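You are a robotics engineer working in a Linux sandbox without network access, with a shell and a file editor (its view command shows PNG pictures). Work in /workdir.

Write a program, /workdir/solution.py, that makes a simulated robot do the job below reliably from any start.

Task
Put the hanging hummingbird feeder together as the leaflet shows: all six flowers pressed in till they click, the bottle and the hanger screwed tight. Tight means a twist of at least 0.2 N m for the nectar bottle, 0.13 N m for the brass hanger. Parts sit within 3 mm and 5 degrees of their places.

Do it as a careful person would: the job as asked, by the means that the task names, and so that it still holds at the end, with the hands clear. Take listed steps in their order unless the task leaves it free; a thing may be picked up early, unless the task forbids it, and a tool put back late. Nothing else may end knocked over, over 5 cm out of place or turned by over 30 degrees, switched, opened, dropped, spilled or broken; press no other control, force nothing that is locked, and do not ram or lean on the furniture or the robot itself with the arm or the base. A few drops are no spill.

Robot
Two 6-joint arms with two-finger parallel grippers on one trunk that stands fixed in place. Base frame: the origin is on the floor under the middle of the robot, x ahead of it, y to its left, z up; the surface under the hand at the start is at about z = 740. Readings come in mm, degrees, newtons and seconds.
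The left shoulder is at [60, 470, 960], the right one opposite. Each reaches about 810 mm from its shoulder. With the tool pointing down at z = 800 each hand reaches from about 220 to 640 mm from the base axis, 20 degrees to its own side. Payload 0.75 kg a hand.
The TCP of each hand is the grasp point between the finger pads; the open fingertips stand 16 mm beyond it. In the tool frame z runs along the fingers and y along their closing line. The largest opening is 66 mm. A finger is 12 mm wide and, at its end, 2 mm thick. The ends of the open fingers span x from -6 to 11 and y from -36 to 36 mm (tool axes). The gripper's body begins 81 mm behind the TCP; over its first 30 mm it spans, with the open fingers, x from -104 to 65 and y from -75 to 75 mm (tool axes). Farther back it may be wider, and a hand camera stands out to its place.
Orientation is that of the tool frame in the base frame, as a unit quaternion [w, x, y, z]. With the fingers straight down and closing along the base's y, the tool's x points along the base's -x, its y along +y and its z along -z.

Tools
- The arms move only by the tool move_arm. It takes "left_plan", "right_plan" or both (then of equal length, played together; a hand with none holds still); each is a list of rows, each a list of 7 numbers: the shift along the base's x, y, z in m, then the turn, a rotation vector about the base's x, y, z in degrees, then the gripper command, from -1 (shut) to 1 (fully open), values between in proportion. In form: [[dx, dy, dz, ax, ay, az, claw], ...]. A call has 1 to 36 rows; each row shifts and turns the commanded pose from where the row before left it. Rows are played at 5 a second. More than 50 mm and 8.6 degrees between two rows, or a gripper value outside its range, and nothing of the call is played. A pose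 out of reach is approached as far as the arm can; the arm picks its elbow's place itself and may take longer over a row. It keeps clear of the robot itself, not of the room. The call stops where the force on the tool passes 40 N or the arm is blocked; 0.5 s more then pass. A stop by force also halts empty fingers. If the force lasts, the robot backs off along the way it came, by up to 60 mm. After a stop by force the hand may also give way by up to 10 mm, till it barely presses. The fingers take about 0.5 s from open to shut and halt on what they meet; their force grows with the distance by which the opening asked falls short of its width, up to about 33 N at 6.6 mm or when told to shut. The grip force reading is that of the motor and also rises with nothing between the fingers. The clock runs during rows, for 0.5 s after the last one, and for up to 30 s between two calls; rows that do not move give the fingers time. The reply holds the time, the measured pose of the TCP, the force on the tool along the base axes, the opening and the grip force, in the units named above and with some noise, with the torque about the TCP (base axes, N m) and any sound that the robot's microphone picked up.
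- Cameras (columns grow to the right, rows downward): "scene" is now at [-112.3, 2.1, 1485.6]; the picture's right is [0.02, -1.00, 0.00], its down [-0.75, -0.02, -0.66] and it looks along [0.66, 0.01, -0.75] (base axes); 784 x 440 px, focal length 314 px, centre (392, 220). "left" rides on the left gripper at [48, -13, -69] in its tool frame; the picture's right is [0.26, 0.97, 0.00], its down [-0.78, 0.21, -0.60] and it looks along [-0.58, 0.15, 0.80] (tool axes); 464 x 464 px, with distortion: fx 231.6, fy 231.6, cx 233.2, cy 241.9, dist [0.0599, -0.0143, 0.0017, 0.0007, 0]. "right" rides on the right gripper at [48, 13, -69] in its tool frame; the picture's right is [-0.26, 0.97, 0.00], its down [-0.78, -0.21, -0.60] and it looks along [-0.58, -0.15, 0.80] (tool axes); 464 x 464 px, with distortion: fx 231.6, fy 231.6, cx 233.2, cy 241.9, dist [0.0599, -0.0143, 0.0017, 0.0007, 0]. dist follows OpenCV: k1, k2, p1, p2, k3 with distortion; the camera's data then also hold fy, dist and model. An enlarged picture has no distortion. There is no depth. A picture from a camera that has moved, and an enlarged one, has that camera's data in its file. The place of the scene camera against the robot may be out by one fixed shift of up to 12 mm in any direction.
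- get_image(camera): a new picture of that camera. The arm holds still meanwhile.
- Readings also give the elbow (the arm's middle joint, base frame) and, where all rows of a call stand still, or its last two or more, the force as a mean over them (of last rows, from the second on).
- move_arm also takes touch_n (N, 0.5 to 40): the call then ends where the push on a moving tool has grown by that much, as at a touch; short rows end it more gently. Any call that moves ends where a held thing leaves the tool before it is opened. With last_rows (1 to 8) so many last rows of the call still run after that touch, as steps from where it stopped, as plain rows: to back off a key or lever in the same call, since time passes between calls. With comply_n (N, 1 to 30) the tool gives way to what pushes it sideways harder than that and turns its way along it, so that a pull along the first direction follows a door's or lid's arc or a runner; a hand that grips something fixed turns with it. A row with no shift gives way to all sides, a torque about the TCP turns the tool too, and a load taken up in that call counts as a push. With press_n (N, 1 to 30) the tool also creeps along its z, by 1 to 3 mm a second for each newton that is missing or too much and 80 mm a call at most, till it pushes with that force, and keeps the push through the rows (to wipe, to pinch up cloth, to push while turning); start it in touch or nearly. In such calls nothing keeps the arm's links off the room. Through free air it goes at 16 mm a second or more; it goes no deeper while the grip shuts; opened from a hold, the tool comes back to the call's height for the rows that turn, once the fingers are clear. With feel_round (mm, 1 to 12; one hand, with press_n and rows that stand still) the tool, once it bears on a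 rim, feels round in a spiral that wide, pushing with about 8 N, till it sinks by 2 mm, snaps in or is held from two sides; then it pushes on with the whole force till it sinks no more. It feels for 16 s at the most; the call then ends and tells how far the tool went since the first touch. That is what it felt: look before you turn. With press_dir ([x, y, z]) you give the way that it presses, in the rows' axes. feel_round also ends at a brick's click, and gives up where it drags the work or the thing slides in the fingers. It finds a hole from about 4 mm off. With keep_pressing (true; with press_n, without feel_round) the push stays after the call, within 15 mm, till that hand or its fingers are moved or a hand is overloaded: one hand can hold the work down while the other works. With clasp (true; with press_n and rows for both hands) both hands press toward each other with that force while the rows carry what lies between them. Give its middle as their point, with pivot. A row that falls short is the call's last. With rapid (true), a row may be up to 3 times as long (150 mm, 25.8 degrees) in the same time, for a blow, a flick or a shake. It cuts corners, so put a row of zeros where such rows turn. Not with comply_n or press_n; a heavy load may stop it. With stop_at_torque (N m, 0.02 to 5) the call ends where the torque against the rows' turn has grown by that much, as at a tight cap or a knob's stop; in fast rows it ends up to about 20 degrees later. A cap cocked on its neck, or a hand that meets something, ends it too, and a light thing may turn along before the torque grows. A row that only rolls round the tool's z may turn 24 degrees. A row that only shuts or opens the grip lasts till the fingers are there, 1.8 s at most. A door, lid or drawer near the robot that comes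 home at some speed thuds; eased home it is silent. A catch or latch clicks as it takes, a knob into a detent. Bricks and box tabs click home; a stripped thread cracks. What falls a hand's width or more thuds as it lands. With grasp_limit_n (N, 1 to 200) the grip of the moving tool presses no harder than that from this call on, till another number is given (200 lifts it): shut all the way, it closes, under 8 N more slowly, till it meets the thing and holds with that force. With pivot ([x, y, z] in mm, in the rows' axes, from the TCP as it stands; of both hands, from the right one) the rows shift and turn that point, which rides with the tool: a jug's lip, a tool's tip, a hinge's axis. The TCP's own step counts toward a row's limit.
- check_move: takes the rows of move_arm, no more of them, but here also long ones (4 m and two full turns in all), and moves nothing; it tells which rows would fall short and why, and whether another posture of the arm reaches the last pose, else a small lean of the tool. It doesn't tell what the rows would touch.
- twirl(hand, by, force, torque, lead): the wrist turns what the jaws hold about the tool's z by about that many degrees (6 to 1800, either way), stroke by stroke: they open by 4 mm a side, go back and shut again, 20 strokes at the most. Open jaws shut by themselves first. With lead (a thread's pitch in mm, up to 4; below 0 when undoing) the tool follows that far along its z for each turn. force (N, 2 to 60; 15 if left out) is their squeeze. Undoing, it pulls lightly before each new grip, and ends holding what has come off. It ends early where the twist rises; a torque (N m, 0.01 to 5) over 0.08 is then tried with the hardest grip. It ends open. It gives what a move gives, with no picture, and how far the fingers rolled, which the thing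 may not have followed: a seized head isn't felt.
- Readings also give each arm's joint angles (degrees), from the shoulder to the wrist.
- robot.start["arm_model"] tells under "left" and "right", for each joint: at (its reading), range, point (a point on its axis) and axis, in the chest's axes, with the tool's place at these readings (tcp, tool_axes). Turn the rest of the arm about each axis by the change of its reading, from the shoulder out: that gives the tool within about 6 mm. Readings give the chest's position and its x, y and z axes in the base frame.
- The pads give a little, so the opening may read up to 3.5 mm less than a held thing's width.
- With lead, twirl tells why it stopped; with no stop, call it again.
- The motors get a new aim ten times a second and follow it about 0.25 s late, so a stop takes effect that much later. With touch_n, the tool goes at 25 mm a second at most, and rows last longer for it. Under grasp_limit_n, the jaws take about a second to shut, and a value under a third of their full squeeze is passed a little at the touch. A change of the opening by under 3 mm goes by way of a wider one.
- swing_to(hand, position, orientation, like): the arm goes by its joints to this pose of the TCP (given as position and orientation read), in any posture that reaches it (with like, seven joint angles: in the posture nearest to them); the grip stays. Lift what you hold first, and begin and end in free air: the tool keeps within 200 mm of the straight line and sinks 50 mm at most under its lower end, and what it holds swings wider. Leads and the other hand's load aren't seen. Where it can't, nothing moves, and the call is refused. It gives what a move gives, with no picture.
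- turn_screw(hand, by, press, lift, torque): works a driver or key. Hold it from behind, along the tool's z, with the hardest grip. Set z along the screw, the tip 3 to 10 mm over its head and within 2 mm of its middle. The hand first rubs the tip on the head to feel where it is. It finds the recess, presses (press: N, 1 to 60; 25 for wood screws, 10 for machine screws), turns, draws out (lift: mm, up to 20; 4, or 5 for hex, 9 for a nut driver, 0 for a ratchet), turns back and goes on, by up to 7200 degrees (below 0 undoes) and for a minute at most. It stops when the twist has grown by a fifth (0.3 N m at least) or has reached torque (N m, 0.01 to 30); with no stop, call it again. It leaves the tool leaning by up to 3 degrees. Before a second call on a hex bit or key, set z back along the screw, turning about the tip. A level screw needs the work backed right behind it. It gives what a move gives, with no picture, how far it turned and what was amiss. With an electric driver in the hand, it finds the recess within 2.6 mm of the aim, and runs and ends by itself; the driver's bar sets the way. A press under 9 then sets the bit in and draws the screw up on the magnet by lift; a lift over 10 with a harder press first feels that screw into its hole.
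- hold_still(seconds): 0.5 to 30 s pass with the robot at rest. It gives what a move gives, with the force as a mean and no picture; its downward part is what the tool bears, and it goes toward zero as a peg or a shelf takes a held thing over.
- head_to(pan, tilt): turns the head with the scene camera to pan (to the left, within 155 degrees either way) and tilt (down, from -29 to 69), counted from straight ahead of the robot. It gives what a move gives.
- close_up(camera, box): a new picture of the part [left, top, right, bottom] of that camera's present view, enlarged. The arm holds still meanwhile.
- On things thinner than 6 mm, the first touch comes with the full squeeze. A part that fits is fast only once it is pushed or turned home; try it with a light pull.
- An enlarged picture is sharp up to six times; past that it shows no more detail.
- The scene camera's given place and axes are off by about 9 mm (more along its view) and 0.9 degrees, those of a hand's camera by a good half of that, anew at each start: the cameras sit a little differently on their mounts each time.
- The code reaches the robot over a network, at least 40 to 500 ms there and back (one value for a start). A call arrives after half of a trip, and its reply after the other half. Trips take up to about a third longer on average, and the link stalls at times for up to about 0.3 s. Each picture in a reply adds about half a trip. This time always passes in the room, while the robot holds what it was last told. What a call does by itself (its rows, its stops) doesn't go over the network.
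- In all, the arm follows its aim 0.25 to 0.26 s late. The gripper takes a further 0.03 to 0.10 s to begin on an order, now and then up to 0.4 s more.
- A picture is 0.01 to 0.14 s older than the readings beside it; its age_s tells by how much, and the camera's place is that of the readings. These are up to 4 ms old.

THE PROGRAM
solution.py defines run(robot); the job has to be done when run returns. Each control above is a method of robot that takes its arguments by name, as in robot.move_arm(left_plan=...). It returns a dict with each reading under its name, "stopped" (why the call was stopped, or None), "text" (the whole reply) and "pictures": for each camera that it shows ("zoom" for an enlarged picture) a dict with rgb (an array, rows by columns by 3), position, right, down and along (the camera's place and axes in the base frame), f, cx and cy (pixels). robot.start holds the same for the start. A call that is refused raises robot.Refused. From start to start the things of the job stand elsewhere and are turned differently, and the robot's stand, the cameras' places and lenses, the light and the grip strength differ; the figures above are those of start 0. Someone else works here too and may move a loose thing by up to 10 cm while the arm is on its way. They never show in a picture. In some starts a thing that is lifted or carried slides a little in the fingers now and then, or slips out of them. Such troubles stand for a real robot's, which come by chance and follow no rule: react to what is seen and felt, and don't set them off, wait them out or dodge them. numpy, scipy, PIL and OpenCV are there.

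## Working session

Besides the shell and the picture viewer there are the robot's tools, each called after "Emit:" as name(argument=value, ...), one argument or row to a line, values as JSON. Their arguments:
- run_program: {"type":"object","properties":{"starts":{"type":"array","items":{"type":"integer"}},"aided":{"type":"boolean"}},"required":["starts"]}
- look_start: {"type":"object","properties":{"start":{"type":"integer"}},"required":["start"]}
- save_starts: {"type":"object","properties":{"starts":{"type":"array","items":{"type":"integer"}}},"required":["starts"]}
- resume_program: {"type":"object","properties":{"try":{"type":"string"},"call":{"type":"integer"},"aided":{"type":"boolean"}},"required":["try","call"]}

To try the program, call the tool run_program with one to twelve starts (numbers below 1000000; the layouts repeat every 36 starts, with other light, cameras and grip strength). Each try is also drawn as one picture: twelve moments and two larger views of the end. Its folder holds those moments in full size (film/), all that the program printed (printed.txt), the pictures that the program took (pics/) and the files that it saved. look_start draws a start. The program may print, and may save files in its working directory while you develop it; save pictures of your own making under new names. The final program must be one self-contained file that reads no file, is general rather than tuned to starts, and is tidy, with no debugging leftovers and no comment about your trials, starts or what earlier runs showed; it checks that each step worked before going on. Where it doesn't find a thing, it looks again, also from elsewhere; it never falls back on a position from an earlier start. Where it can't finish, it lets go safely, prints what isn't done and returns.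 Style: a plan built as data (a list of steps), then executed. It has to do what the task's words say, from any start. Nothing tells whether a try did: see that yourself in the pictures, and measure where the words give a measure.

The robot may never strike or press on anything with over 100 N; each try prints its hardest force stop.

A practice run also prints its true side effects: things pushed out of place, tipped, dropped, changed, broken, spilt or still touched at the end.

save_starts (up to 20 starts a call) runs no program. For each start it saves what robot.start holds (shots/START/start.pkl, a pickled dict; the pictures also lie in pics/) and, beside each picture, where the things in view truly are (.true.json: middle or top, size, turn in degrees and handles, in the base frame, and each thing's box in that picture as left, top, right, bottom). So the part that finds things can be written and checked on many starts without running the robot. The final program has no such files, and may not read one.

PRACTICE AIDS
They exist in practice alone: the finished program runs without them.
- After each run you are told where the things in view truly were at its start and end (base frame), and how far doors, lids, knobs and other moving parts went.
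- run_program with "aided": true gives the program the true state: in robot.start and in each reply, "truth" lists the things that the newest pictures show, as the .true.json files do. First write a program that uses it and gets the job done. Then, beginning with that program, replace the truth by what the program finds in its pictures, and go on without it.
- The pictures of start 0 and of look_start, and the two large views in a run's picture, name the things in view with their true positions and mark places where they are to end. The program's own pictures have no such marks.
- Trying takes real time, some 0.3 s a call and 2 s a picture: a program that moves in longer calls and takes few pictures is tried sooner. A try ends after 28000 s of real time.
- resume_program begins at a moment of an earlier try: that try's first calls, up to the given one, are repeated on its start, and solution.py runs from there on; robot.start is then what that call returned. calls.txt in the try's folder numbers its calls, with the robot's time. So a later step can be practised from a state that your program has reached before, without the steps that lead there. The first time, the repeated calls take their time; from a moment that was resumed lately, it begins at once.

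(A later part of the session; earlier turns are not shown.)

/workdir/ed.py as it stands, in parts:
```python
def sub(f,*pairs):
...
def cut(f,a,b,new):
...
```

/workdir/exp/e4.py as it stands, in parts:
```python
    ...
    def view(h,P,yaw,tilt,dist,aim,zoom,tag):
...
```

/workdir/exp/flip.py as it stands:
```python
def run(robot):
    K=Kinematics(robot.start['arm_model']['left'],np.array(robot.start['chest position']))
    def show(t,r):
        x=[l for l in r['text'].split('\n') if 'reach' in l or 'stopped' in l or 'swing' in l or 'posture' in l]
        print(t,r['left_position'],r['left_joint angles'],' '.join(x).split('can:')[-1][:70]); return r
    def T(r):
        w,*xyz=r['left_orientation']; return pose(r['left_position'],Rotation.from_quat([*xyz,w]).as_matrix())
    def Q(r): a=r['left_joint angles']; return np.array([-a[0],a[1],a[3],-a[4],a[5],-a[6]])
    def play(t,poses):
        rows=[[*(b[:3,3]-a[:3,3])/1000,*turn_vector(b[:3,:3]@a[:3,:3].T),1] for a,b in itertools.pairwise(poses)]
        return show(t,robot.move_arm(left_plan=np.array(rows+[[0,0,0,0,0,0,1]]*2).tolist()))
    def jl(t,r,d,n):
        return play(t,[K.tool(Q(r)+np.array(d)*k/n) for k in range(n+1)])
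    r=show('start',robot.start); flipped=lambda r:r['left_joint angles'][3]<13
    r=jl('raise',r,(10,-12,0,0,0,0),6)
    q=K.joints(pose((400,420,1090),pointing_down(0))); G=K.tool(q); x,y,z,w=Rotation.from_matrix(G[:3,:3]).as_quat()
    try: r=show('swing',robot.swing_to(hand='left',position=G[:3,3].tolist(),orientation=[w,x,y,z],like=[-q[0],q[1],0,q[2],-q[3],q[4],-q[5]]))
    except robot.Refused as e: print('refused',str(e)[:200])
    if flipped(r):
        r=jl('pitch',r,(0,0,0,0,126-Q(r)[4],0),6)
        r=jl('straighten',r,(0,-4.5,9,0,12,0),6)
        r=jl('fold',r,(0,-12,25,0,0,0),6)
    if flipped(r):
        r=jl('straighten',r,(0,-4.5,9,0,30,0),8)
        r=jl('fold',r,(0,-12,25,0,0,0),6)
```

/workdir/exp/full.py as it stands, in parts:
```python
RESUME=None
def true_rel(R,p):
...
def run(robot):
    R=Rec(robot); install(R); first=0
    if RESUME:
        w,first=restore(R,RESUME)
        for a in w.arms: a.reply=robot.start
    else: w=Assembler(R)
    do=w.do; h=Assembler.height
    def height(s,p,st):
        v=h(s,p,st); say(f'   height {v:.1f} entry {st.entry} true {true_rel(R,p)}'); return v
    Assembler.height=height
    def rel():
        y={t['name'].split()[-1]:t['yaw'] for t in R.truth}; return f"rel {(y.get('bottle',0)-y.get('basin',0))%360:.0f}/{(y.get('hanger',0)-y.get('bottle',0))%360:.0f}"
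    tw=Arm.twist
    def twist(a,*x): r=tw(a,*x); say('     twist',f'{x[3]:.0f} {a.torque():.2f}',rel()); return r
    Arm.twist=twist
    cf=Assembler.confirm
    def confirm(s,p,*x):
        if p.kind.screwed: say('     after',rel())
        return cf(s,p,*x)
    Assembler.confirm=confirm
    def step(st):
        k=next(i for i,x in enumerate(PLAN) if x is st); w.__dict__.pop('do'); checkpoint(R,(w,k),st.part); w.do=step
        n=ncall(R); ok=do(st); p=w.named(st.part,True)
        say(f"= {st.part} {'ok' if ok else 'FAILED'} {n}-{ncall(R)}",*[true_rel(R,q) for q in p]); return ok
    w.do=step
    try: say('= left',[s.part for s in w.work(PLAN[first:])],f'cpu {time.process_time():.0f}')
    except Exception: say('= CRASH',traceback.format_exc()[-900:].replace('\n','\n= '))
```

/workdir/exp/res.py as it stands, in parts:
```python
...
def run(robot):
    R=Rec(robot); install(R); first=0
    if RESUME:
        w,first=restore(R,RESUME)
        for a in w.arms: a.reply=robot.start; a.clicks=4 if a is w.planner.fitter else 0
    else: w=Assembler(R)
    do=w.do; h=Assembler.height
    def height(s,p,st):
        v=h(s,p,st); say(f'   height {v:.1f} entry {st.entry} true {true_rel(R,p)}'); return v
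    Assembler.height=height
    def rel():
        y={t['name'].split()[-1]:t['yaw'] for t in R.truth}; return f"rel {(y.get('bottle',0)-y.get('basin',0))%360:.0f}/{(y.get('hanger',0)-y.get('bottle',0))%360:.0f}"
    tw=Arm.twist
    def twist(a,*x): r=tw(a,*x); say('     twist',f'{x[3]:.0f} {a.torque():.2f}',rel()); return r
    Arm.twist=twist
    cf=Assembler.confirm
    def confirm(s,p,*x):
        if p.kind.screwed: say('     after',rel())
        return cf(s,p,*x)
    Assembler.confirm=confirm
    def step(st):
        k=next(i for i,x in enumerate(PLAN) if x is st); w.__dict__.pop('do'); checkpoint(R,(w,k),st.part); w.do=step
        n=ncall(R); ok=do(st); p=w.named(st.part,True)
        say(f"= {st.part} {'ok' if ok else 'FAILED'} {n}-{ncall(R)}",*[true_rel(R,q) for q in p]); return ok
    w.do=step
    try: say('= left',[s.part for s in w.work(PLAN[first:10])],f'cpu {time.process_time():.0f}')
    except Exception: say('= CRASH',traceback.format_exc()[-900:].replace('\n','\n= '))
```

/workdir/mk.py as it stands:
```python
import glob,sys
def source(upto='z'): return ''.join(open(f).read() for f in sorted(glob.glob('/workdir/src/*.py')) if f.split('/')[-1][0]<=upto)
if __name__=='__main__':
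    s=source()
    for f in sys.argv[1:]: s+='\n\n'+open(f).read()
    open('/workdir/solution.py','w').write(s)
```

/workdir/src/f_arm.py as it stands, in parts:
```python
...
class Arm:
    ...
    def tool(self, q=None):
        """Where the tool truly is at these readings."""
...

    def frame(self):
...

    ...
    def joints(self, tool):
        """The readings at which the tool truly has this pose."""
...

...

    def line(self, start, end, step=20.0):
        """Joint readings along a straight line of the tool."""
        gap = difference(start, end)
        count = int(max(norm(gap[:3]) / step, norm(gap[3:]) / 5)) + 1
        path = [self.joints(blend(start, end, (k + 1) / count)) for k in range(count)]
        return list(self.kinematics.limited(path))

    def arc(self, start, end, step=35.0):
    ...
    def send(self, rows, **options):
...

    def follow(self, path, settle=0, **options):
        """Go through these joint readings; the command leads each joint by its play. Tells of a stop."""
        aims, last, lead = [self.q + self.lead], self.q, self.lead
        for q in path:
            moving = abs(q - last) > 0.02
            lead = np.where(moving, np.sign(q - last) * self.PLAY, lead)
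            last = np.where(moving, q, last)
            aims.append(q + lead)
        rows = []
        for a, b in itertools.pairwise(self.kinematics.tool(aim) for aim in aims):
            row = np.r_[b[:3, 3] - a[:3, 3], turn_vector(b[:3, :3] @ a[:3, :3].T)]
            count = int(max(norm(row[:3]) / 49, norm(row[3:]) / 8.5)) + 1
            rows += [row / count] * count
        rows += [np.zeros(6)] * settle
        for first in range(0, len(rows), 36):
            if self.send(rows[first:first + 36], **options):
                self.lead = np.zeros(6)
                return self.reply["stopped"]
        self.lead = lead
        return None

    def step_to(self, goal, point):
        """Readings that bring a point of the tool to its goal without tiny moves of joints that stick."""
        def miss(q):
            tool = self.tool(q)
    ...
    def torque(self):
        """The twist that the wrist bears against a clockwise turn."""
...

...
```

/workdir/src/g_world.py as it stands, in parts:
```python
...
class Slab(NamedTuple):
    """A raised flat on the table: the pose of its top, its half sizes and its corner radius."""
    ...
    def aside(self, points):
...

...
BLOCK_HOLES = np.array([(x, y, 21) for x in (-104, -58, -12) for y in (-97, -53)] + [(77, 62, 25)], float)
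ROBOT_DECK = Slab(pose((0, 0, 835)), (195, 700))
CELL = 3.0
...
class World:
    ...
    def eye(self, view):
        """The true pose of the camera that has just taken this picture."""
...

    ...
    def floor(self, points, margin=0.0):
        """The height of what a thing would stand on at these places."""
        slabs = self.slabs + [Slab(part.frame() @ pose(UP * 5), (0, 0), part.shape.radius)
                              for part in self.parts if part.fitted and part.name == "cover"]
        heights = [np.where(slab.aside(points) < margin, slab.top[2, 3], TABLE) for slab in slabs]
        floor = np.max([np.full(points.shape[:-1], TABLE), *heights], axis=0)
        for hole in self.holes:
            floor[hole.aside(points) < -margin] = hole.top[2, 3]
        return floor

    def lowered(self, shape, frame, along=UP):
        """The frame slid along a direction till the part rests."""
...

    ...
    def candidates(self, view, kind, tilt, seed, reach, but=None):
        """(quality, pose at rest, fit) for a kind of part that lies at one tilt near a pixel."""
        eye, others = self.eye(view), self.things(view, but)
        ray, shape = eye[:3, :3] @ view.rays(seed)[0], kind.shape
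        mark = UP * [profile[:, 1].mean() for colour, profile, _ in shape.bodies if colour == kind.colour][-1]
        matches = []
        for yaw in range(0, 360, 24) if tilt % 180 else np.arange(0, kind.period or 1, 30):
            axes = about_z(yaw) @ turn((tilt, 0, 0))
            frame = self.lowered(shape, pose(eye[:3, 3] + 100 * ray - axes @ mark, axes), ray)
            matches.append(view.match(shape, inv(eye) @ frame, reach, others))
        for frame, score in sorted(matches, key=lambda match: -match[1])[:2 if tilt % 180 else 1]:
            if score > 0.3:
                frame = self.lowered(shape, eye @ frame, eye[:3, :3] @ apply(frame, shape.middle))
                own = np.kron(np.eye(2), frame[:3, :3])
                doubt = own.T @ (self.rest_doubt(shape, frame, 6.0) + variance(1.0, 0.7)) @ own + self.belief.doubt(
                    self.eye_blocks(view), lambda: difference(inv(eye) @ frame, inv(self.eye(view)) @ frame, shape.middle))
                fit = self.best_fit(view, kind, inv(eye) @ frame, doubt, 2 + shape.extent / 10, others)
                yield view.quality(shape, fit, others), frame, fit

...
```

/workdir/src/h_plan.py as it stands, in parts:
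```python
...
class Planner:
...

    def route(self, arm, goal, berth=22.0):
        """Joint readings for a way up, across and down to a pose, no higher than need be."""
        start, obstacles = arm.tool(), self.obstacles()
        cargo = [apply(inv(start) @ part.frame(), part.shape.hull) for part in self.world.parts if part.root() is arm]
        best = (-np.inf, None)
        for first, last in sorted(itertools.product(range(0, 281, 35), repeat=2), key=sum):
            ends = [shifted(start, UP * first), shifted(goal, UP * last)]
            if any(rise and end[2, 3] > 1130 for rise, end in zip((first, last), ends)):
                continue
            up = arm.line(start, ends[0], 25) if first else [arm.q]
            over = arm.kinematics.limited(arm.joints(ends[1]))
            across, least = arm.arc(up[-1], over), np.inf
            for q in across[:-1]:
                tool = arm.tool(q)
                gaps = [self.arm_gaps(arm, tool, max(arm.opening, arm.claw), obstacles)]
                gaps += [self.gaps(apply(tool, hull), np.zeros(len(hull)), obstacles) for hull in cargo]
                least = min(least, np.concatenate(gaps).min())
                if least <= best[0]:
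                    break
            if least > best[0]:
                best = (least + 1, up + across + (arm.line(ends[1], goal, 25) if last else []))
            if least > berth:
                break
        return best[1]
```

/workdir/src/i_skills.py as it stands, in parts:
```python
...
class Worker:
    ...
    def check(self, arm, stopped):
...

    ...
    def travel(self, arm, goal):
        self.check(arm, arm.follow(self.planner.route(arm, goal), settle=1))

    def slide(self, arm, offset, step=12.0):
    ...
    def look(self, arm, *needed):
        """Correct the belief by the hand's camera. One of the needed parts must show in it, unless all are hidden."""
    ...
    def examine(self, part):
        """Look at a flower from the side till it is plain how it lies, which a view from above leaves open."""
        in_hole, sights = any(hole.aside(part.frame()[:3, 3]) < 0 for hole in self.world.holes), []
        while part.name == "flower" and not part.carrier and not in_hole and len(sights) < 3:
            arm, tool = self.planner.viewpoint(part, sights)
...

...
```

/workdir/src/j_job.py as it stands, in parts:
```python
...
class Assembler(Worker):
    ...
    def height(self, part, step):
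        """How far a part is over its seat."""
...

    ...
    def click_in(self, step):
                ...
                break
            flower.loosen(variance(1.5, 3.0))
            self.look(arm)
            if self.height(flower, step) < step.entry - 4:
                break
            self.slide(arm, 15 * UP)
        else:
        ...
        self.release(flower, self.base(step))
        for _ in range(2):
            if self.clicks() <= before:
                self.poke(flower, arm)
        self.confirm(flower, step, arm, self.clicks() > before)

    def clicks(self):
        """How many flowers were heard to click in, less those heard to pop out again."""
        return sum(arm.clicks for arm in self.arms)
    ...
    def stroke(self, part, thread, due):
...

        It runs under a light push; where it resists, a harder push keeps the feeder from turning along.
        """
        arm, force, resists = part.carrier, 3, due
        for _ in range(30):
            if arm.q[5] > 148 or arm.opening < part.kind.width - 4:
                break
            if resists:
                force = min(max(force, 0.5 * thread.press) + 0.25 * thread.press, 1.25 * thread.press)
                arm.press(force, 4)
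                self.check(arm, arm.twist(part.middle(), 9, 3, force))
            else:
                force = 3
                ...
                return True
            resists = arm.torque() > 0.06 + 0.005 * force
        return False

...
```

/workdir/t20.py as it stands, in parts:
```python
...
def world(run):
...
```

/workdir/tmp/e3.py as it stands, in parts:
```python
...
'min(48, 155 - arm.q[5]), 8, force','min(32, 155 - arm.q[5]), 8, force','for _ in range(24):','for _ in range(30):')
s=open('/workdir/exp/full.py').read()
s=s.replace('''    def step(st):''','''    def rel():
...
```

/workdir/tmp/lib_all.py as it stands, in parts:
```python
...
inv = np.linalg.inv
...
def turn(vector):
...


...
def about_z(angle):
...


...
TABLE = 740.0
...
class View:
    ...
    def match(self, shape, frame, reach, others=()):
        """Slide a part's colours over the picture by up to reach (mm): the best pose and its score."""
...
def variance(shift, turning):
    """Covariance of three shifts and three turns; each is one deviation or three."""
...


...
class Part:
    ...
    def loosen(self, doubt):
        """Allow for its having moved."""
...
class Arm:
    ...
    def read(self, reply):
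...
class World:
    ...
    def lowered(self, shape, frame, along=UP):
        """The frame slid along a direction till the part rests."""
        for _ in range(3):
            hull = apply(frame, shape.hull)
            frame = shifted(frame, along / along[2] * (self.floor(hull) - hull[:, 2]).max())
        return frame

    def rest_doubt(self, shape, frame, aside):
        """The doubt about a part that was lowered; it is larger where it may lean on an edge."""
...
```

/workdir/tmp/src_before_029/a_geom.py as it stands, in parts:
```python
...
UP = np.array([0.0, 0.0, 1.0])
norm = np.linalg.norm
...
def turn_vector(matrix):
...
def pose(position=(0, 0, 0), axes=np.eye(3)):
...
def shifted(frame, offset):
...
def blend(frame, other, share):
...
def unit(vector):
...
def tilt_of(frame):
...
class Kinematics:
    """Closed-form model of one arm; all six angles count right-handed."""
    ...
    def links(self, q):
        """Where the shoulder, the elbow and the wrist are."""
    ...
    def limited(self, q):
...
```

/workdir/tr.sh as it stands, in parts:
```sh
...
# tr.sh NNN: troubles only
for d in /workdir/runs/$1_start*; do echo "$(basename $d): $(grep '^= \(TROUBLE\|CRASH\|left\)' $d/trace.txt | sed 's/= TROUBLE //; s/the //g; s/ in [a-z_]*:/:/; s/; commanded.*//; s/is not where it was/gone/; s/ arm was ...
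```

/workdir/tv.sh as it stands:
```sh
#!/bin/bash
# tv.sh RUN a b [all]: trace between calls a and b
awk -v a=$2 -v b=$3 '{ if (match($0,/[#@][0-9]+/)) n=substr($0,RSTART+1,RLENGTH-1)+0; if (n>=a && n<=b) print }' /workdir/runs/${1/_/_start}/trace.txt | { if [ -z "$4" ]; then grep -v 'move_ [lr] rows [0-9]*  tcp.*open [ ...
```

Emit:
resume_program(
  try="036_start51",
  call=296,
  aided=true,
)

```text
start 51: the program ran to its end; ended at 652 s after 5 calls; force stops 0; side effects: none; picture: runs/038_start51/film.png
truly, at the start (base frame, mm): feeder basin middle [436.0, 331.0, 764.0], turned -163.0 degrees; perch ring middle [439.0, 555.0, 763.0], turned -91.0 degrees; feeder cover middle [354.0, 95.0, 758.0], turned -90.0 degrees; ant moat middle [504.0, 27.0, 762.0], turned 149.0 degrees; feeder flower middle [456.0, -52.0, 758.0], turned -63.0 degrees; feeder flower middle [534.0, 112.0, 758.0], turned -175.0 degrees; feeder flower middle [328.0, -97.0, 749.0], turned 61.0 degrees; feeder flower middle [262.0, 193.0, 749.0], turned 159.0 degrees; feeder flower middle [256.0, -40.0, 749.0], turned -94.0 degrees; feeder flower middle [498.0, 215.0, 749.0], turned -75.0 degrees; nectar bottle middle [571.0, 211.0, 821.0], turned 7.0 degrees; brass hanger middle [258.0, 82.0, 761.0], turned -86.0 degrees; right feeder parts board middle [410.0, 45.0, 752.0], turned -90.0 degrees; left feeder parts board middle [439.0, 555.0, 749.0], turned -91.0 degrees; red sock middle [645.0, -153.0, 748.0], its own corners (two of the hem, then the upper outer ends) [[503.0, -121.0, 752.0], [639.0, -219.0, 748.0], [796.0, -141.0, 751.0], [768.0, -93.0, 756.0]], the middle of its top edge [616.0, -149.0, 746.0], 100% lying open; red sock middle [645.0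, -149.0, 742.0], its own corners (two of the hem, then the upper outer ends) [[502.0, -117.0, 744.0], [639.0, -216.0, 742.0], [797.0, -138.0, 743.0], [767.0, -86.0, 745.0]], the middle of its top edge [616.0, -145.0, 741.0], 100% lying open
truly, at the end (base frame, mm): feeder basin middle [436.0, 330.0, 764.0], turned -163.0 degrees; perch ring middle [437.0, 330.0, 756.0], turned -136.0 degrees; feeder cover middle [436.0, 330.0, 781.0], turned -60.0 degrees; ant moat middle [504.0, 27.0, 762.0], turned 149.0 degrees; feeder flower middle [458.0, 292.0, 776.0], turned -94.0 degrees; feeder flower middle [414.0, 292.0, 776.0], turned 44.0 degrees; feeder flower middle [458.0, 368.0, 776.0], turned -171.0 degrees; feeder flower middle [392.0, 330.0, 776.0], turned -42.0 degrees; feeder flower middle [480.0, 330.0, 776.0], turned -95.0 degrees; feeder flower middle [414.0, 368.0, 776.0], turned 27.0 degrees; nectar bottle middle [571.0, 211.0, 821.0], turned 7.0 degrees; brass hanger middle [258.0, 82.0, 761.0], turned -86.0 degrees; left feeder parts board middle [439.0, 555.0, 749.0], turned -91.0 degrees; feeder leaflet middle [806.0, 301.0, 873.0], turned -81.0 degrees
start [574.4, 204.9, 940.2] [28.3, 66.1, 0.0, 1.9, -3.2, 111.4, -4.3] 
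raise [608.3, 297.2, 1035.6] [18.6, 57.0, 0.0, 1.1, -3.3, 111.4, -4.5] 
swing [560.0, 387.8, 1105.2] [9.5, 49.0, 0.0, 1.1, -0.5, 126.7, 6.8] 
pitch [559.7, 387.8, 1105.6] [9.5, 48.9, 0.0, 1.1, -0.3, 126.7, 6.8] stopped in row 8 (left hand): the arm was blocked; the commanded pose 
straighten [559.7, 387.7, 1105.5] [9.5, 48.9, 0.0, 1.1, -0.3, 126.8, 6.8]  row 1 (row 1: joint 3, 5 at its end (1 is at the shoulder); short by 
fold [518.8, 395.3, 1091.5] [9.4, 37.4, 0.0, 27.8, -0.5, 125.5, 6.9]
```

```bash
cd /workdir; python3 - <<'E'
s=open('exp/flip.py').read()
s=s[:s.index("    r=jl('raise'")]+'''    for _ in range(3):
        if flipped(r):
            r=jl('raise',r,(0,-8,0,0,126-Q(r)[4],0),6)
            r=jl('fold',r,(0,-16,32,0,0,0),8)
    r=jl('back',r,(0,0,20,0,-30,0),6)
'''
open('exp/flip.py','w').write(s)
E
python3 mk.py exp/flip.py
```

```text
(no output)
```

Emit:
resume_program(
  try="036_start51",
  call=296,
  aided=true,
)

```text
start 51: the program ran to its end; ended at 654 s after 5 calls; force stops 0; side effects: none; picture: runs/039_start51/film.png
truly, at the start (base frame, mm): feeder basin middle [436.0, 331.0, 764.0], turned -163.0 degrees; perch ring middle [439.0, 555.0, 763.0], turned -91.0 degrees; feeder cover middle [354.0, 95.0, 758.0], turned -90.0 degrees; ant moat middle [504.0, 27.0, 762.0], turned 149.0 degrees; feeder flower middle [456.0, -52.0, 758.0], turned -63.0 degrees; feeder flower middle [534.0, 112.0, 758.0], turned -175.0 degrees; feeder flower middle [328.0, -97.0, 749.0], turned 61.0 degrees; feeder flower middle [262.0, 193.0, 749.0], turned 159.0 degrees; feeder flower middle [256.0, -40.0, 749.0], turned -94.0 degrees; feeder flower middle [498.0, 215.0, 749.0], turned -75.0 degrees; nectar bottle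 middle [571.0, 211.0, 821.0], turned 7.0 degrees; brass hanger middle [258.0, 82.0, 761.0], turned -86.0 degrees; right feeder parts board middle [410.0, 45.0, 752.0], turned -90.0 degrees; left feeder parts board middle [439.0, 555.0, 749.0], turned -91.0 degrees; red sock middle [645.0, -153.0, 748.0], its own corners (two of the hem, then the upper outer ends) [[503.0, -121.0, 752.0], [639.0, -219.0, 748.0], [796.0, -141.0, 751.0], [768.0, -93.0, 756.0]], the middle of its top edge [616.0, -149.0, 746.0], 100% lying open; red sock middle [645.0, -149.0, 742.0], its own corners (two of the hem, then the upper outer ends) [[502.0, -117.0, 744.0], [639.0, -216.0, 742.0], [797.0, -138.0, 743.0], [767.0, -86.0, 745.0]], the middle of its top edge [616.0, -145.0, 741.0], 100% lying open
truly, at the end (base frame, mm): feeder basin middle [436.0, 330.0, 764.0], turned -163.0 degrees; perch ring middle [437.0, 330.0, 756.0], turned -136.0 degrees; feeder cover middle [436.0, 330.0, 781.0], turned -60.0 degrees; ant moat middle [504.0, 27.0, 762.0], turned 149.0 degrees; feeder flower middle [458.0, 292.0, 776.0], turned -94.0 degrees; feeder flower middle [414.0, 292.0, 776.0], turned 44.0 degrees; feeder flower middle [458.0, 368.0, 776.0], turned -171.0 degrees; feeder flower middle [392.0, 330.0, 776.0], turned -42.0 degrees; feeder flower middle [480.0, 330.0, 776.0], turned -95.0 degrees; feeder flower middle [414.0, 368.0, 776.0], turned 27.0 degrees; nectar bottle middle [571.0, 211.0, 821.0], turned 7.0 degrees; brass hanger middle [258.0, 82.0, 761.0], turned -86.0 degrees; right feeder parts board middle [410.0, 45.0, 752.0], turned -90.0 degrees; feeder leaflet middle [806.0, 301.0, 873.0], turned -81.0 degrees; left feeder parts board middle [439.0, 555.0, 749.0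], turned -91.0 degrees
start [574.4, 204.9, 940.2] [28.3, 66.1, 0.0, 1.9, -3.2, 111.4, -4.3] 
raise [529.7, 227.1, 995.3] [28.3, 60.8, 0.0, 1.8, -3.2, 125.6, -4.3] 
fold [527.2, 230.0, 996.3] [28.3, 60.6, 0.0, 2.0, -3.7, 126.5, -4.3] stopped in row 10 (left hand): the arm was blocked; the commanded pose
raise [522.5, 231.4, 1056.5] [28.4, 53.1, 0.0, 3.9, -3.5, 124.9, -4.2] 
fold [465.0, 262.1, 1064.7] [28.4, 37.5, 0.0, 34.3, -3.4, 125.6, -4.0] 
back [505.2, 244.1, 956.9] [28.3, 36.4, 0.0, 55.9, -3.4, 95.4, -4.4]
```

```bash
cd /workdir; for x in 029_2:342 030_14:295 030_16:281 036_37:345 036_37:415 036_41:96 036_44:238 036_46:256 036_46:314; do r=${x%:*}; n=${x#*:}; echo "-- $x $(awk -v n=$n '$1==n-1{a=$2} $1==n{print $2-a}' runs/${r/_/_start}/calls.txt)s"; W=210 ./tv.sh $r $n $((n+32)) | grep '^height\|feel\|TROUBLE\|^poke\|heard\|^= ' | head -5 | sed 's/ l rows 16//; s/F .*went:/went/; s/stopped.*//' | cut -c1-110; done
```

```text
-- 029_2:342 19.8s
#342 {p: 10, feel: 3} tcp [519.2,318.9,800.3] went [-5.7, -0.4, -0.1]
height 8.6 entry 10.5 true r41z785t2
#356 {p: 10, feel: 3} tcp [521.1,322,792.1] went [-0.4, 1.4, -8.5] heard: snap 
= flower ok 286-360 r43z776t0 r44z776t0 r44z776t0 r45z776t0 r44z776t0
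-- 030_14:295 19.5s
#295 {p: 10, feel: 3} tcp [432.4,192.9,798.3] went [1.6, -0.7, -0.3]
height 8.7 entry 10.5 true r37z785t4
= TROUBLE @298 in hover: the flower cannot be brought to its place as it is held
-- 030_16:281 20.3s
#281 {p: 10, feel: 3} tcp [520.3,203.7,800.1] went [2.9, -1.1, -1.9]
height 8.3 entry 10.5 true r54z785t3
#294 {p: 10, feel: 3} tcp [511.3,207.3,791.8] went [-0.2, 0.4, -0.5] heard: snap 
#296 l rows 2 tcp [511.4,207,792.1] F [2,-1,-0] T -0.02 open 31.9 heard: pop
= flower ok 231-298 r43z776t0 r44z776t0 r44z776t0 r43z776t0 r45z776t0
-- 036_37:345 20.8s
#345 {p: 10, feel: 3} tcp [574.6,259.5,803.3] went [-0.8, -0.8, 0]
height 8.8 entry 10.5 true r47z785t3
#359 {p: 10, feel: 3} tcp [571.1,263.1,794.7] went [0.1, 0.5, -0.8] heard: snap 
= flower ok 294-363 r44z776t0 r44z776t0 r44z776t0 r44z776t0
-- 036_37:415 20.3s
#415 {p: 10, feel: 3} tcp [598,295.1,801.1] went [-0.5, -0.2, -0.4]
height 8.6 entry 10.5 true r43z784t3
#428 {p: 10, feel: 3} tcp [599.9,292.6,800.9] went [-2.4, 0.3, -0.1]
height 9.0 entry 10.5 true r46z785t3
#441 {p: 10, feel: 3} tcp [593.2,294.9,792.5] went [-2.4, 3.1, -8.6] heard: snap 
-- 036_41:96 19.4s
#96 {p: 10, feel: 3} tcp [408.8,422.7,801.6] went [2, -0.2, -1.7]
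height 8.6 entry 10.5 true r43z785t12
#109 {p: 10, feel: 3} tcp [395.6,419.9,792.9] went [-0.8, -1.5, -8.5] heard: snap 
= flower ok 69-113 r45z776t0
-- 036_44:238 19.3s
#238 {p: 10, feel: 3} tcp [472.6,113.6,800.7] went [-1.4, -1.4, -1.8]
height 8.2 entry 10.5 true r42z785t4
#251 {p: 10, feel: 3} tcp [471,119.6,791.5] went [-2.1, 3.5, -8.7] heard: snap 
= flower ok 187-255 r43z776t0 r44z776t0 r44z776t0 r44z776t0
-- 036_46:256 19.1s
#256 {p: 10, feel: 3} tcp [334.8,269.7,802.2] went [-0.2, 0.6, -2.1]
height 5.5 entry 10.5 true r38z785t66
poke flower left @260
poke flower left @269
= TROUBLE @280 in confirm: the flower is not where it was
-- 036_46:314 18.6s
#314 {p: 10, feel: 3} tcp [325.6,267.4,797.2] went [0.1, 0, -2]
height 1.3 entry 10.5 true r45z785t71
poke flower left @318
poke flower left @330
height 5.3 entry 10.5 true r48z784t46
```

```bash
cd /workdir; W=150 ./tv.sh 036_46 205 362 | grep -v '^clicks\|^look\|^rin\|^cov\|^bot\|^#.*{p: 1}' | cut -c1-150 | head -90
```

```text
#206 l rows 16 {p: 10, feel: 3} tcp [300.6,245.8,791.5] F [0,2,2] T -0.06 open 21.2 the left went: [-2.7, 1, -8.2] stopped in row 16: it sank and bear
height 0.5 entry 10.5 true r46z777t2
release flower cover @208
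poke flower left @210
#217 l rows 10 {p: 12} tcp [301.9,235.4,799.8] F [-0,-1,7] T 0.00 open 0.0 heard: snap
confirm flower left @220
= flower ok 180-221 r43z776t0 r45z776t0 r43z776t0 r45z776t0 r44z776t0
CHECKPOINT 221 flower
click_in flower @221
examine flower @221
= TROUBLE @221 in click_in: the flower is out of reach
recover @221
let_go @221
allow_for_drop flower @225
survey @225
click_in flower @234
examine flower @234
pick flower left spin -71 slant 3 cost 76 @234
flo [8.3,3,1.3] tilt 43.3/0
#244 l rows 4 {p: 2} tcp [433.3,110.2,779.5] F [-2,3,5] T 0.07 open 27.8 
#246 l rows 4 {p: 2} tcp [433.7,109.1,779.3] F [-2,3,4] T -0.03 open 24.6 
flo [8.5,3.9,1.5] tilt 41.2/2
hover flower @249
#256 l rows 16 {p: 10, feel: 3} tcp [334.8,269.7,802.2] F [-2,-3,9] T 0.03 open 20.9 the left went: [-0.2, 0.6, -2.1]
height 5.5 entry 10.5 true r38z785t66
release flower cover @258
poke flower left @260
#265 l rows 10 {p: 12} tcp [339.2,267.9,790.9] F [-3,2,18] T -0.03 open 0.0 
#266 l rows 10 {p: 22} tcp [339.5,267.8,790.9] F [-5,4,22] T -0.03 open 0.0 
poke flower left @269
#275 l rows 10 {p: 12} tcp [333.1,270,791.1] F [2,0,20] T -0.02 open 0.0 
#276 l rows 10 {p: 22} tcp [333.1,269.9,791.1] F [0,2,21] T -0.02 open 0.0 
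confirm flower left @279
= TROUBLE @280 in confirm: the flower is not where it was
recover @280
let_go @280
allow_for_drop flower @284
survey @284
click_in flower @293
examine flower @293
pick flower left spin 120 slant 0 cost 16 @293
hover flower @303
#314 l rows 16 {p: 10, feel: 3} tcp [325.6,267.4,797.2] F [3,-2,8] T -0.02 open 20.9 the left went: [0.1, 0, -2]
height 1.3 entry 10.5 true r45z785t71
release flower cover @316
poke flower left @318
#326 l rows 10 {p: 12} tcp [325.2,266.8,812.6] F [-0,-4,14] T 0.01 open 0.0 
#327 l rows 10 {p: 22} tcp [328.2,264.1,811.6] F [-5,-4,26] T 0.01 open 0.0 
poke flower left @330
#338 l rows 10 {p: 12} tcp [327.2,264.2,791.3] F [2,-1,5] T -0.00 open 0.0 
#339 l rows 10 {p: 22} tcp [328,263.3,791.1] F [-4,3,20] T 0.03 open 0.0 
confirm flower left @342
height 5.3 entry 10.5 true r48z784t46
= TROUBLE @343 in confirm: the flower does not sit in its place
recover @343
let_go @343
allow_for_drop flower @347
survey @347
click_in flower @356
examine flower @356
EXAM#359 None was 0 47:0.25 90:0.00 90:0.00 -> [0.6,-4.7,2.4] tilt 0.0/46
= TROUBLE @359 in examine: the flower is not where it was
recover @359
let_go @359
```

```bash
cd /workdir; ls runs | tail -4; ls -la --time-style=+%H:%M src; cat ed.py; grep -n 'limited' src/*.py; grep -h -A4 "'press_n': 10, 'feel_round'" runs/0{29,30,36}*/trace.txt > /dev/null; grep -h 'height .* entry 10.5' runs/0{29,30,36}*/trace.txt | awk '{print $2, $6}' | sort -n | tr '\n' ';'
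```

```text
036_start51
037_start51
038_start51
039_start51
total 136
drwxr-xr-x 2 agent agent  4096 06:31 .
drwxr-xr-x 9 agent agent  4096 12:06 ..
-rw-r--r-- 1 agent agent  4825 05:39 a_geom.py
-rw-r--r-- 1 agent agent  5722 00:38 b_shape.py
-rw-r--r-- 1 agent agent  3183 12:09 c_parts.py
-rw-r--r-- 1 agent agent 14144 06:25 d_view.py
-rw-r--r-- 1 agent agent  4286 07:43 e_belief.py
-rw-r--r-- 1 agent agent  7137 12:09 f_arm.py
-rw-r--r-- 1 agent agent 24723 09:25 g_world.py
-rw-r--r-- 1 agent agent 17824 12:09 h_plan.py
-rw-r--r-- 1 agent agent 10444 09:38 i_skills.py
-rw-r--r-- 1 agent agent 14591 12:09 j_job.py
def sub(f,*pairs):
    f='/workdir/src/'+f; s=open(f).read()
    for a,b in zip(pairs[::2],pairs[1::2]):
        assert s.count(a)==1,(f,a,s.count(a)); s=s.replace(a,b)
    open(f,'w').write(s)
def cut(f,a,b,new):
    f='/workdir/src/'+f; s=open(f).read(); i=s.index(a); j=s.index(b,i+1) if b else len(s)
    open(f,'w').write(s[:i]+new+s[j:])
src/a_geom.py:140:    def limited(self, q):
src/f_arm.py:62:        return list(self.kinematics.limited(path))
src/f_arm.py:103:        q, free = self.kinematics.limited(self.joints(goal)), np.ones(6, bool)
src/h_plan.py:301:            over = arm.kinematics.limited(arm.joints(ends[1]))
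-0.1 r43z777t1;-0.0 r44z776t0;0.3 r44z776t1;0.5 r44z776t0;0.5 r44z776t0;0.5 r46z777t2;0.6 r44z777t1;1.0 r42z777t3;1.3 r45z785t71;1.7 r42z777t3;1.7 r43z776t0;1.7 r43z777t8;1.7 r45z776t1;1.8 r43z778t2;2.0 r44z777t0;2.1 r44z777t0;2.4 r45z777t2;2.9 r45z777t2;3.1 r44z778t1;5.3 r48z784t46;5.5 r38z785t66;5.7 r53z785t24;8.2 r42z785t4;8.3 r54z785t3;8.6 r41z785t2;8.6 r43z784t3;8.6 r43z785t12;8.7 r37z785t4;8.8 r47z785t3;9.0 r46z785t3;
```

```bash
cd /workdir; W=140 ./tv.sh 036_37 835 884 | grep -v '^clicks' | cut -c1-140 | head -48
```

```text
#835 l rows 5 {p: 3} tcp [550.9,292.4,946.9] F [4,-0,1] T 0.05 open 24.9 
twist 3 0.05 rel 105/253
#836 l rows 4 {p: 3} tcp [551.1,292.4,946.7] F [-6,3,6] T 0.03 open 24.9 
twist 3 0.03 rel 105/221
#837 l rows 4 {p: 3} tcp [551.2,292.4,946.5] F [-4,4,5] T 0.01 open 24.9 
twist 3 0.01 rel 105/188
#838 l rows 4 {p: 3} tcp [551.3,292.3,946.2] F [-5,3,5] T 0.03 open 24.9 
twist 3 0.03 rel 105/156
#839 l rows 4 {p: 3} tcp [551.4,292.1,946.1] F [-3,2,5] T 0.01 open 24.9 
twist 3 0.01 rel 105/124
#840 l rows 4 {p: 3} tcp [551.3,291.8,946] F [6,-2,8] T 0.06 open 24.9 
twist 3 0.06 rel 105/92
#841 l rows 4 {p: 3} tcp [551.1,291.6,945.6] F [6,-2,6] T 0.27 open 25.2 
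twist 3 0.27 rel 105/65
#842 l rows 4 {p: 7.5} tcp [551.2,291.6,945.5] F [5,-2,10] T 0.20 open 25.2 
#843 l rows 3 {p: 7.5} tcp [550.7,291.6,945.1] F [3,0,2] T 0.12 open 24.6 
twist 8 0.12 rel 105/65
#844 l rows 4 {p: 10.0} tcp [550.9,291.7,944.7] F [3,1,12] T 0.00 open 24.6 
#845 l rows 3 {p: 10.0} tcp [550.6,292,944.2] F [5,-2,9] T 0.27 open 24.1 
twist 10 0.27 rel 105/65
height -2.1 entry 12.5 true r0z947t0
#846 l rows 4 {p: 1} tcp [550,291.4,944.6] F [0,0,-3] T 0.12 open 24.1 
release hanger bottle @846
after rel 105/64
confirm hanger left @848
look#849 l RIN BOT COV MOA han
bot [-2.1,-3.2,0.4] tilt 0.1/0 | moa [-2.4,-2.5,0.8] tilt 0.1/0 | han [-2,-3.2,0.6] tilt 0.1/0
height 1.2 entry 12.5 true r0z947t0
= TROUBLE @849 in confirm: the hanger does not sit in its place
recover @849
let_go @849
allow_for_drop hanger @853
survey @853
look#862 s RIN BOT COV MOA HAN FLO FLO FLO FLO FLO
rin [-2.7,-2.2,0.5] tilt 0.1/0 | bot [-3.4,-2.5,0.3] tilt 0.0/0 | cov [-2.3,-0.8,0.7] tilt 0.1/0 | moa [-3.8,-1.8,0.7] tilt 0.0/0
screw_on hanger @862
pick hanger left spin 348 slant 0 cost 2 @862
look#864 l RIN BOT MOA han FLO FLO FLO FLO
bot [-3,-2.3,0.3] tilt 0.0/0 | moa [-3.3,-1.6,0.7] tilt 0.0/0 | han [-3.4,-2.6,2.1] tilt 5.8/0
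look#866 l RIN BOT MOA HAN flo FLO FLO FLO
bot [-2.9,-2.3,0.3] tilt 0.0/0 | moa [-3.2,-1.6,0.7] tilt 0.0/0 | han [-3.3,-2.1,0.8] tilt 2.3/0
stroke hanger @872
#873 l rows 4 {p: 3} tcp [551.5,290.9,951] F [-3,1,7] T 0.35 open 24.6 
twist 3 0.35 rel 105/61
#874 l rows 4 {p: 7.5} tcp [551.6,290.9,951] F [-2,0,12] T 0.28 open 24.6 
#875 l rows 3 {p: 7.5} tcp [552.4,290.1,949.9] F [-8,2,10] T 0.30 open 25.2 
twist 8 0.30 rel 104/61
height -1.2 entry 12.5 true r0z947t0
```

```bash
cd /workdir; cp -r src tmp/src_before_040; cat > tmp/e.py <<'E'
from ed import *
sub('a_geom.py','''    def limited(self, q):
        return np.clip(''','''    def limited(self, q, elbow=17.5):
        """The nearest joints within their ranges, the wrist drawn in till the elbow has this much bend."""
        if q[2] < elbow:
            reach, least = (self.links(joints)[2] - self.shoulder for joints in (q, (0, 0, elbow)))
            q = self.joints(shifted(self.tool(q), unit(reach) * norm(least) - reach))
        return np.clip(''')
sub('f_arm.py','''    def line(self, start, end, step=20.0):''','''    def line(self, start, end, step=20.0, **limits):''',
'''        path = [self.joints(blend(start, end, (k + 1) / count)) for k in range(count)]
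        return list(self.kinematics.limited(path))
''','''        path = [self.joints(blend(start, end, (k + 1) / count)) for k in range(count)]
        return [self.kinematics.limited(q, **limits) for q in path]
''',
'''    def follow(self, path, settle=0, **options):
''','''    def play(self, aims, settle=0, **options):
        """Move the command as the tool moves along these joint angles. Tells of a stop."""
        rows = []
        for a, b in itertools.pairwise(self.kinematics.tool(aim) for aim in aims):
            row = np.r_[b[:3, 3] - a[:3, 3], turn_vector(b[:3, :3] @ a[:3, :3].T)]
            count = int(max(norm(row[:3]) / 49, norm(row[3:]) / 8.5)) + 1
            rows += [row / count] * count
        rows += [np.zeros(6)] * settle
        for first in range(0, len(rows), 36):
            if self.send(rows[first:first + 36], **options):
                return self.reply["stopped"]
        return None

    def follow(self, path, settle=0, **options):
''',
'''            aims.append(q + lead)
        rows = []
        for a, b in itertools.pairwise(self.kinematics.tool(aim) for aim in aims):
            row = np.r_[b[:3, 3] - a[:3, 3], turn_vector(b[:3, :3] @ a[:3, :3].T)]
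            count = int(max(norm(row[:3]) / 49, norm(row[3:]) / 8.5)) + 1
            rows += [row / count] * count
        rows += [np.zeros(6)] * settle
        for first in range(0, len(rows), 36):
            if self.send(rows[first:first + 36], **options):
                self.lead = np.zeros(6)
                return self.reply["stopped"]
        self.lead = lead
        return None
''','''            aims.append(q + lead)
        stopped = self.play(aims, settle, **options)
        self.lead = np.zeros(6) if stopped else lead
        return stopped

    def overbent(self):
        """Whether the elbow has swung past straight, from where the arm cannot draw in."""
        return self.reply[self.hand + "_joint angles"][3] < self.kinematics.kink + 1

    def rebend(self):
        """Bring an overbent elbow back: with the wrist at its stop, the arm has to use it to pitch the tool."""
        for shoulder, elbow in [(-8, 0), (-16, 32)] * 3:
            if self.overbent():
                q = self.q.copy()
                q[[1, 2, 4]] = np.take(self.reply[self.hand + "_joint angles"], (1, 3, 5))
                self.play(np.linspace(q, q + (0, shoulder, elbow, 0, Kinematics.LIMITS[4, 1] - q[4], 0), 9), settle=2)
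''')
sub('h_plan.py','''    def route(self, arm, goal, berth=22.0):
        """Joint readings for a way up, across and down to a pose, no higher than need be."""
''','''    def route(self, arm, goal, berth=22.0, elbow=36.0):
        """Joint readings for a way up, across and down to a pose, no higher than need be, the elbow well bent."""
''',
'arm.line(start, ends[0], 25) if','arm.line(start, ends[0], 25, elbow=elbow) if',
'limited(arm.joints(ends[1]))','limited(arm.joints(ends[1]), elbow)',
'arm.line(ends[1], goal, 25) if','arm.line(ends[1], goal, 25, elbow=elbow) if')
sub('i_skills.py','''        self.check(arm, arm.follow(self.planner.route(arm, goal), settle=1))
''','''        for _ in range(2):
            arm.rebend()
            stopped = arm.follow(self.planner.route(arm, goal), settle=1)
            if not arm.overbent():
                break
        self.check(arm, stopped)
''',
'''        in_hole, sights = any(hole.aside(part.frame()[:3, 3]) < 0 for hole in self.world.holes), []
''','''        in_hole = tilt_of(part.frame()) < 15 and any(hole.aside(part.frame()[:3, 3]) < 0 for hole in self.world.holes)
        sights = []
''')
sub('j_job.py','''            flower.loosen(variance(1.5, 3.0))
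            self.look(arm)
            if self.height(flower, step) < step.entry - 4:
                break
''','''            felt = self.height(flower, step)
            flower.loosen(variance(1.5, 3.0))
            self.look(arm)
            if max(felt, self.height(flower, step)) < 4:
                break
''',
'''        It runs under a light push; where it resists, a harder push keeps the feeder from turning along.
        """
        arm, force, resists = part.carrier, 3, due
        for _ in range(30):
            if arm.q[5] > 148 or arm.opening < part.kind.width - 4:
                break
''','''        It runs under a light push; where it resists, a harder push keeps the feeder from turning along.
        Fingers that slide down it have given all the twist that they can.
        """
        arm, force, resists = part.carrier, 3, due
        lowest, most = arm.tool()[2, 3] - 6, 0.0
        for _ in range(30):
            if arm.tool()[2, 3] < lowest:
                return resists and most > 0.8 * thread.torque
            if arm.q[5] > 148 or arm.opening < part.kind.width - 4:
                break
''',
'''            resists = arm.torque() > 0.06 + 0.005 * force
''','''            resists, most = arm.torque() > 0.06 + 0.005 * force, max(most, arm.torque())
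''')
sub('j_job.py','return resists and most > 0.8','return most > 0.8')
sub('g_world.py','''        slabs = self.slabs + [Slab(part.frame() @ pose(UP * 5), (0, 0), part.shape.radius)
                              for part in self.parts if part.fitted and part.name == "cover"]
''','''        slabs = self.slabs + [Slab(part.frame() @ LEDGES[part.name].top, *LEDGES[part.name][1:])
                              for part in self.parts if part.fitted and part.name in LEDGES]
''',
'''ROBOT_DECK =''','''LEDGES = {"cover": Slab(pose(UP * 5), (0, 0), 63), "ring": Slab(pose(UP * 7), (0, 0), 86)}
ROBOT_DECK =''')
E
python3 tmp/e.py; python3 -c "import dv"; grep -n 'floor(' src/*.py | cut -c1-170
```

```text
src/g_world.py:201:    def floor(self, points, margin=0.0):
src/g_world.py:215:            frame = shifted(frame, along / along[2] * (self.floor(hull) - hull[:, 2]).max())
src/g_world.py:222:        if np.ptp([self.floor(feet, -11), self.floor(feet, 11)]) > 1:
src/h_plan.py:125:        rim, grasps = float(self.world.floor(part.middle()[None], 14)[0]), []
src/h_plan.py:185:        spots[:, 2] = self.world.floor(spots)
src/h_plan.py:186:        level = (self.world.floor(spots, foot) == self.world.floor(spots, -foot)) & (spots[:, 2] < TABLE + 10)
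src/j_job.py:147:        basin.put(pose((*foot[:2], *self.world.floor(foot[None]))), variance((2, 2, 0.1), (0.05, 0.05, 0)))
```

```bash
cd /workdir; cat > tmp/e.py <<'E'
from ed import *
sub('g_world.py','''LEDGES = {"cover": Slab(pose(UP * 5), (0, 0), 63), "ring": Slab(pose(UP * 7), (0, 0), 86)}
''','''LEDGES = {"cover": (5, 59), "ring": (7, 86)}  # height and radius of what a dropped part may lie on
''',
'''    def floor(self, points, margin=0.0):
''','''    def ledges(self):
        return [Slab(part.frame() @ pose(UP * height), (0, 0), radius) for name, (height, radius) in LEDGES.items()
                for part in self.parts if part.fitted and part.name == name]

    def floor(self, points, margin=0.0):
''',
'''        slabs = self.slabs + [Slab(part.frame() @ LEDGES[part.name].top, *LEDGES[part.name][1:])
                              for part in self.parts if part.fitted and part.name in LEDGES]
        heights = [np.where(slab.aside(points) < margin, slab.top[2, 3], TABLE) for slab in slabs]
''','''        heights = [np.where(slab.aside(points) < margin, slab.top[2, 3], TABLE) for slab in self.slabs + self.ledges()]
''')
cut('g_world.py','''        matches = []
        for yaw in range(0, 360, 24)''','''            if score > 0.3:''','''        starts, matches = [eye[:3, 3] + 100 * ray], []
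        for ledge in self.ledges():
            point = eye[:3, 3] + ray * (ledge.top[2, 3] + 10 - eye[2, 3]) / ray[2]
            starts += [point] * bool(ledge.aside(point) < 0)
        yaws = range(0, 360, 24) if tilt % 180 else np.arange(0, kind.period or 1, 30)
        for start in starts:
            frames = [self.lowered(shape, pose(start - axes @ mark, axes), ray)
                      for axes in (about_z(yaw) @ turn((tilt, 0, 0)) for yaw in yaws)]
            found = [view.match(shape, inv(eye) @ frame, reach, others) for frame in frames]
            matches += sorted(found, key=lambda match: -match[1])[:2 if tilt % 180 else 1]
        for frame, score in matches:
''')
E
python3 tmp/e.py; python3 -c "import dv"; python3 - <<'E'
s=open('exp/full.py').read()
s=s.replace("RESUME=None","RESUME='/workdir/runs/036_start41/state327.pkl'").replace("PLAN[first:]","PLAN[first:10]")
open('exp/res.py','w').write(s)
E
python3 mk.py exp/trace.py exp/res.py
```

```text
(no output)
```

Emit:
resume_program(
  try="036_start41",
  call=327,
  aided=true,
)

```text
start 41: the program ran to its end; ended at 825 s after 64 calls; force stops 0; side effects: none; picture: runs/040_start41/film.png
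truly, at the start (base frame, mm): feeder basin middle [418.0, 384.0, 764.0], turned 7.0 degrees; perch ring middle [402.0, 635.0, 763.0], turned -89.0 degrees; feeder cover middle [362.0, 96.0, 758.0], turned -90.0 degrees; ant moat middle [353.0, 219.0, 753.0], turned 162.0 degrees; feeder flower middle [460.0, -114.0, 749.0], turned -167.0 degrees; feeder flower middle [455.0, 125.0, 758.0], turned 41.0 degrees; feeder flower middle [418.0, -98.0, 749.0], turned 130.0 degrees; feeder flower middle [482.0, 218.0, 749.0], turned 176.0 degrees; feeder flower middle [540.0, 215.0, 749.0], turned 145.0 degrees; feeder flower middle [245.0, -56.0, 749.0], turned -101.0 degrees; nectar bottle middle [268.0, 360.0, 821.0], turned -165.0 degrees; brass hanger middle [546.0, 10.0, 770.0], turned -118.0 degrees; right feeder parts board middle [418.0, 46.0, 752.0], turned -90.0 degrees; red sock middle [645.0, -153.0, 748.0], its own corners (two of the hem, then the upper outer ends) [[503.0, -121.0, 752.0], [639.0, -219.0, 748.0], [796.0, -141.0, 751.0], [768.0, -93.0, 756.0]], the middle of its top edge [616.0, -149.0, 746.0], 100% lying open; red sock middle [645.0, -149.0, 742.0], its own corners (two of the hem, then the upper outer ends) [[502.0, -117.0, 744.0], [639.0, -216.0, 742.0], [797.0, -138.0, 743.0], [767.0, -86.0, 745.0]], the middle of its top edge [616.0, -145.0, 741.0], 100% lying open; left feeder parts board middle [402.0, 635.0, 749.0], turned -89.0 degrees
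truly, at the end (base frame, mm): feeder basin middle [420.0, 384.0, 764.0], turned 7.0 degrees; perch ring middle [420.0, 384.0, 756.0], turned -120.0 degrees; feeder cover middle [420.0, 384.0, 781.0], turned -41.0 degrees; ant moat middle [353.0, 219.0, 753.0], turned 162.0 degrees; feeder flower middle [462.0, 398.0, 776.0], turned 126.0 degrees; feeder flower middle [412.0, 341.0, 776.0], turned 115.0 degrees; feeder flower middle [453.0, 355.0, 776.0], turned 128.0 degrees; feeder flower middle [388.0, 414.0, 776.0], turned 166.0 degrees; feeder flower middle [379.0, 370.0, 776.0], turned -132.0 degrees; feeder flower middle [429.0, 428.0, 776.0], turned 139.0 degrees; nectar bottle middle [268.0, 360.0, 821.0], turned -165.0 degrees; brass hanger middle [546.0, 10.0, 770.0], turned -118.0 degrees; left feeder parts board middle [402.0, 635.0, 749.0], turned -89.0 degrees
flower onto cover: the flower is not where it was
```

```bash
cd /workdir; W=150 ./tv.sh 040_41 327 400 | grep -v '^clicks\|^rin\|^cov\|^bot\|^#.*{p: 1}' | cut -c1-150 | head -50
```

```text
click_in flower @327
survey @327
look#336 s RIN BOT COV MOA HAN FLO FLO FLO FLO FLO
examine flower @336
look#338 l RIN COV HAN FLO FLO FLO FLO
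EXAM#339 True was 53 0:0.00 0:0.00 47:0.60 47:0.52 47:0.60 47:0.52 180:0.06 180:0.06 90:0.04 90:0.03 90:0.05 90:0.03 -> [0.3,-0.1,-1.8] tilt 50.9/51
pick flower left spin -98 slant 17 cost 28 @339
#340 l rows 28 tcp [527.9,419.5,975.7] F [-4,-0,-1] T 0.00 open 66.0 left hand out of reach, approached as far as the arm can: row 18 (row 18: joint 5
look#341 l RIN COV MOA FLO FLO FLO FLO FLO FLO
look#344 l RIN COV FLO FLO flo
= TROUBLE @344 in pick: the flower is not where it was
recover @344
let_go @344
allow_for_drop flower @348
survey @348
look#357 s RIN BOT COV MOA HAN FLO FLO FLO FLO FLO flo
click_in flower @357
examine flower @357
look#359 l RIN COV HAN FLO FLO FLO FLO
EXAM#360 True was 46 0:0.01 0:0.01 47:0.58 47:0.56 47:0.58 47:0.56 180:0.02 180:0.02 90:0.04 90:0.05 90:0.04 90:0.05 -> [0.1,2.1,-0.4] tilt 49.0/51
pick flower left spin -54 slant 10 cost 29 @360
#361 l rows 28 tcp [523.7,417.1,966.1] F [-9,0,-1] T -0.01 open 66.0 left hand out of reach, approached as far as the arm can: row 18 (row 18: joint 5
look#362 l RIN COV MOA FLO FLO FLO FLO FLO FLO
look#365 l RIN COV FLO FLO FLO
look#371 l RIN COV FLO FLO FLO FLO FLO*
hover flower @371
look#373 l RIN BOT COV HAN FLO FLO FLO FLO FLO*
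look#376 l RIN COV HAN FLO FLO FLO FLO*
look#381 l RIN BAS COV HAN FLO FLO FLO FLO*
#382 l rows 16 {p: 10, feel: 3} tcp [430.2,430.1,795.2] F [-2,1,8] T 0.02 open 21.1 the left went: [0.3, -0.6, -1.4] heard: snap stopped in row 10: it
release flower cover @383
confirm flower left @385
look#386 l RIN BOT BAS COV HAN FLO FLO FLO FLO FLO
= flower ok 327-386 r44z776t0 r44z776t0 r44z776t0 r43z776t0 r44z776t0 r45z776t0
CHECKPOINT 386 flower
press_home flower @386
= flower ok 386-386 r44z776t0 r44z776t0 r44z776t0 r43z776t0 r44z776t0 r45z776t0
let_go @386
= left []
```

```bash
cd /workdir; python3 mk.py exp/trace.py exp/full.py; grep -n '^RESUME' solution.py
```

```text
2264:RESUME=None
```

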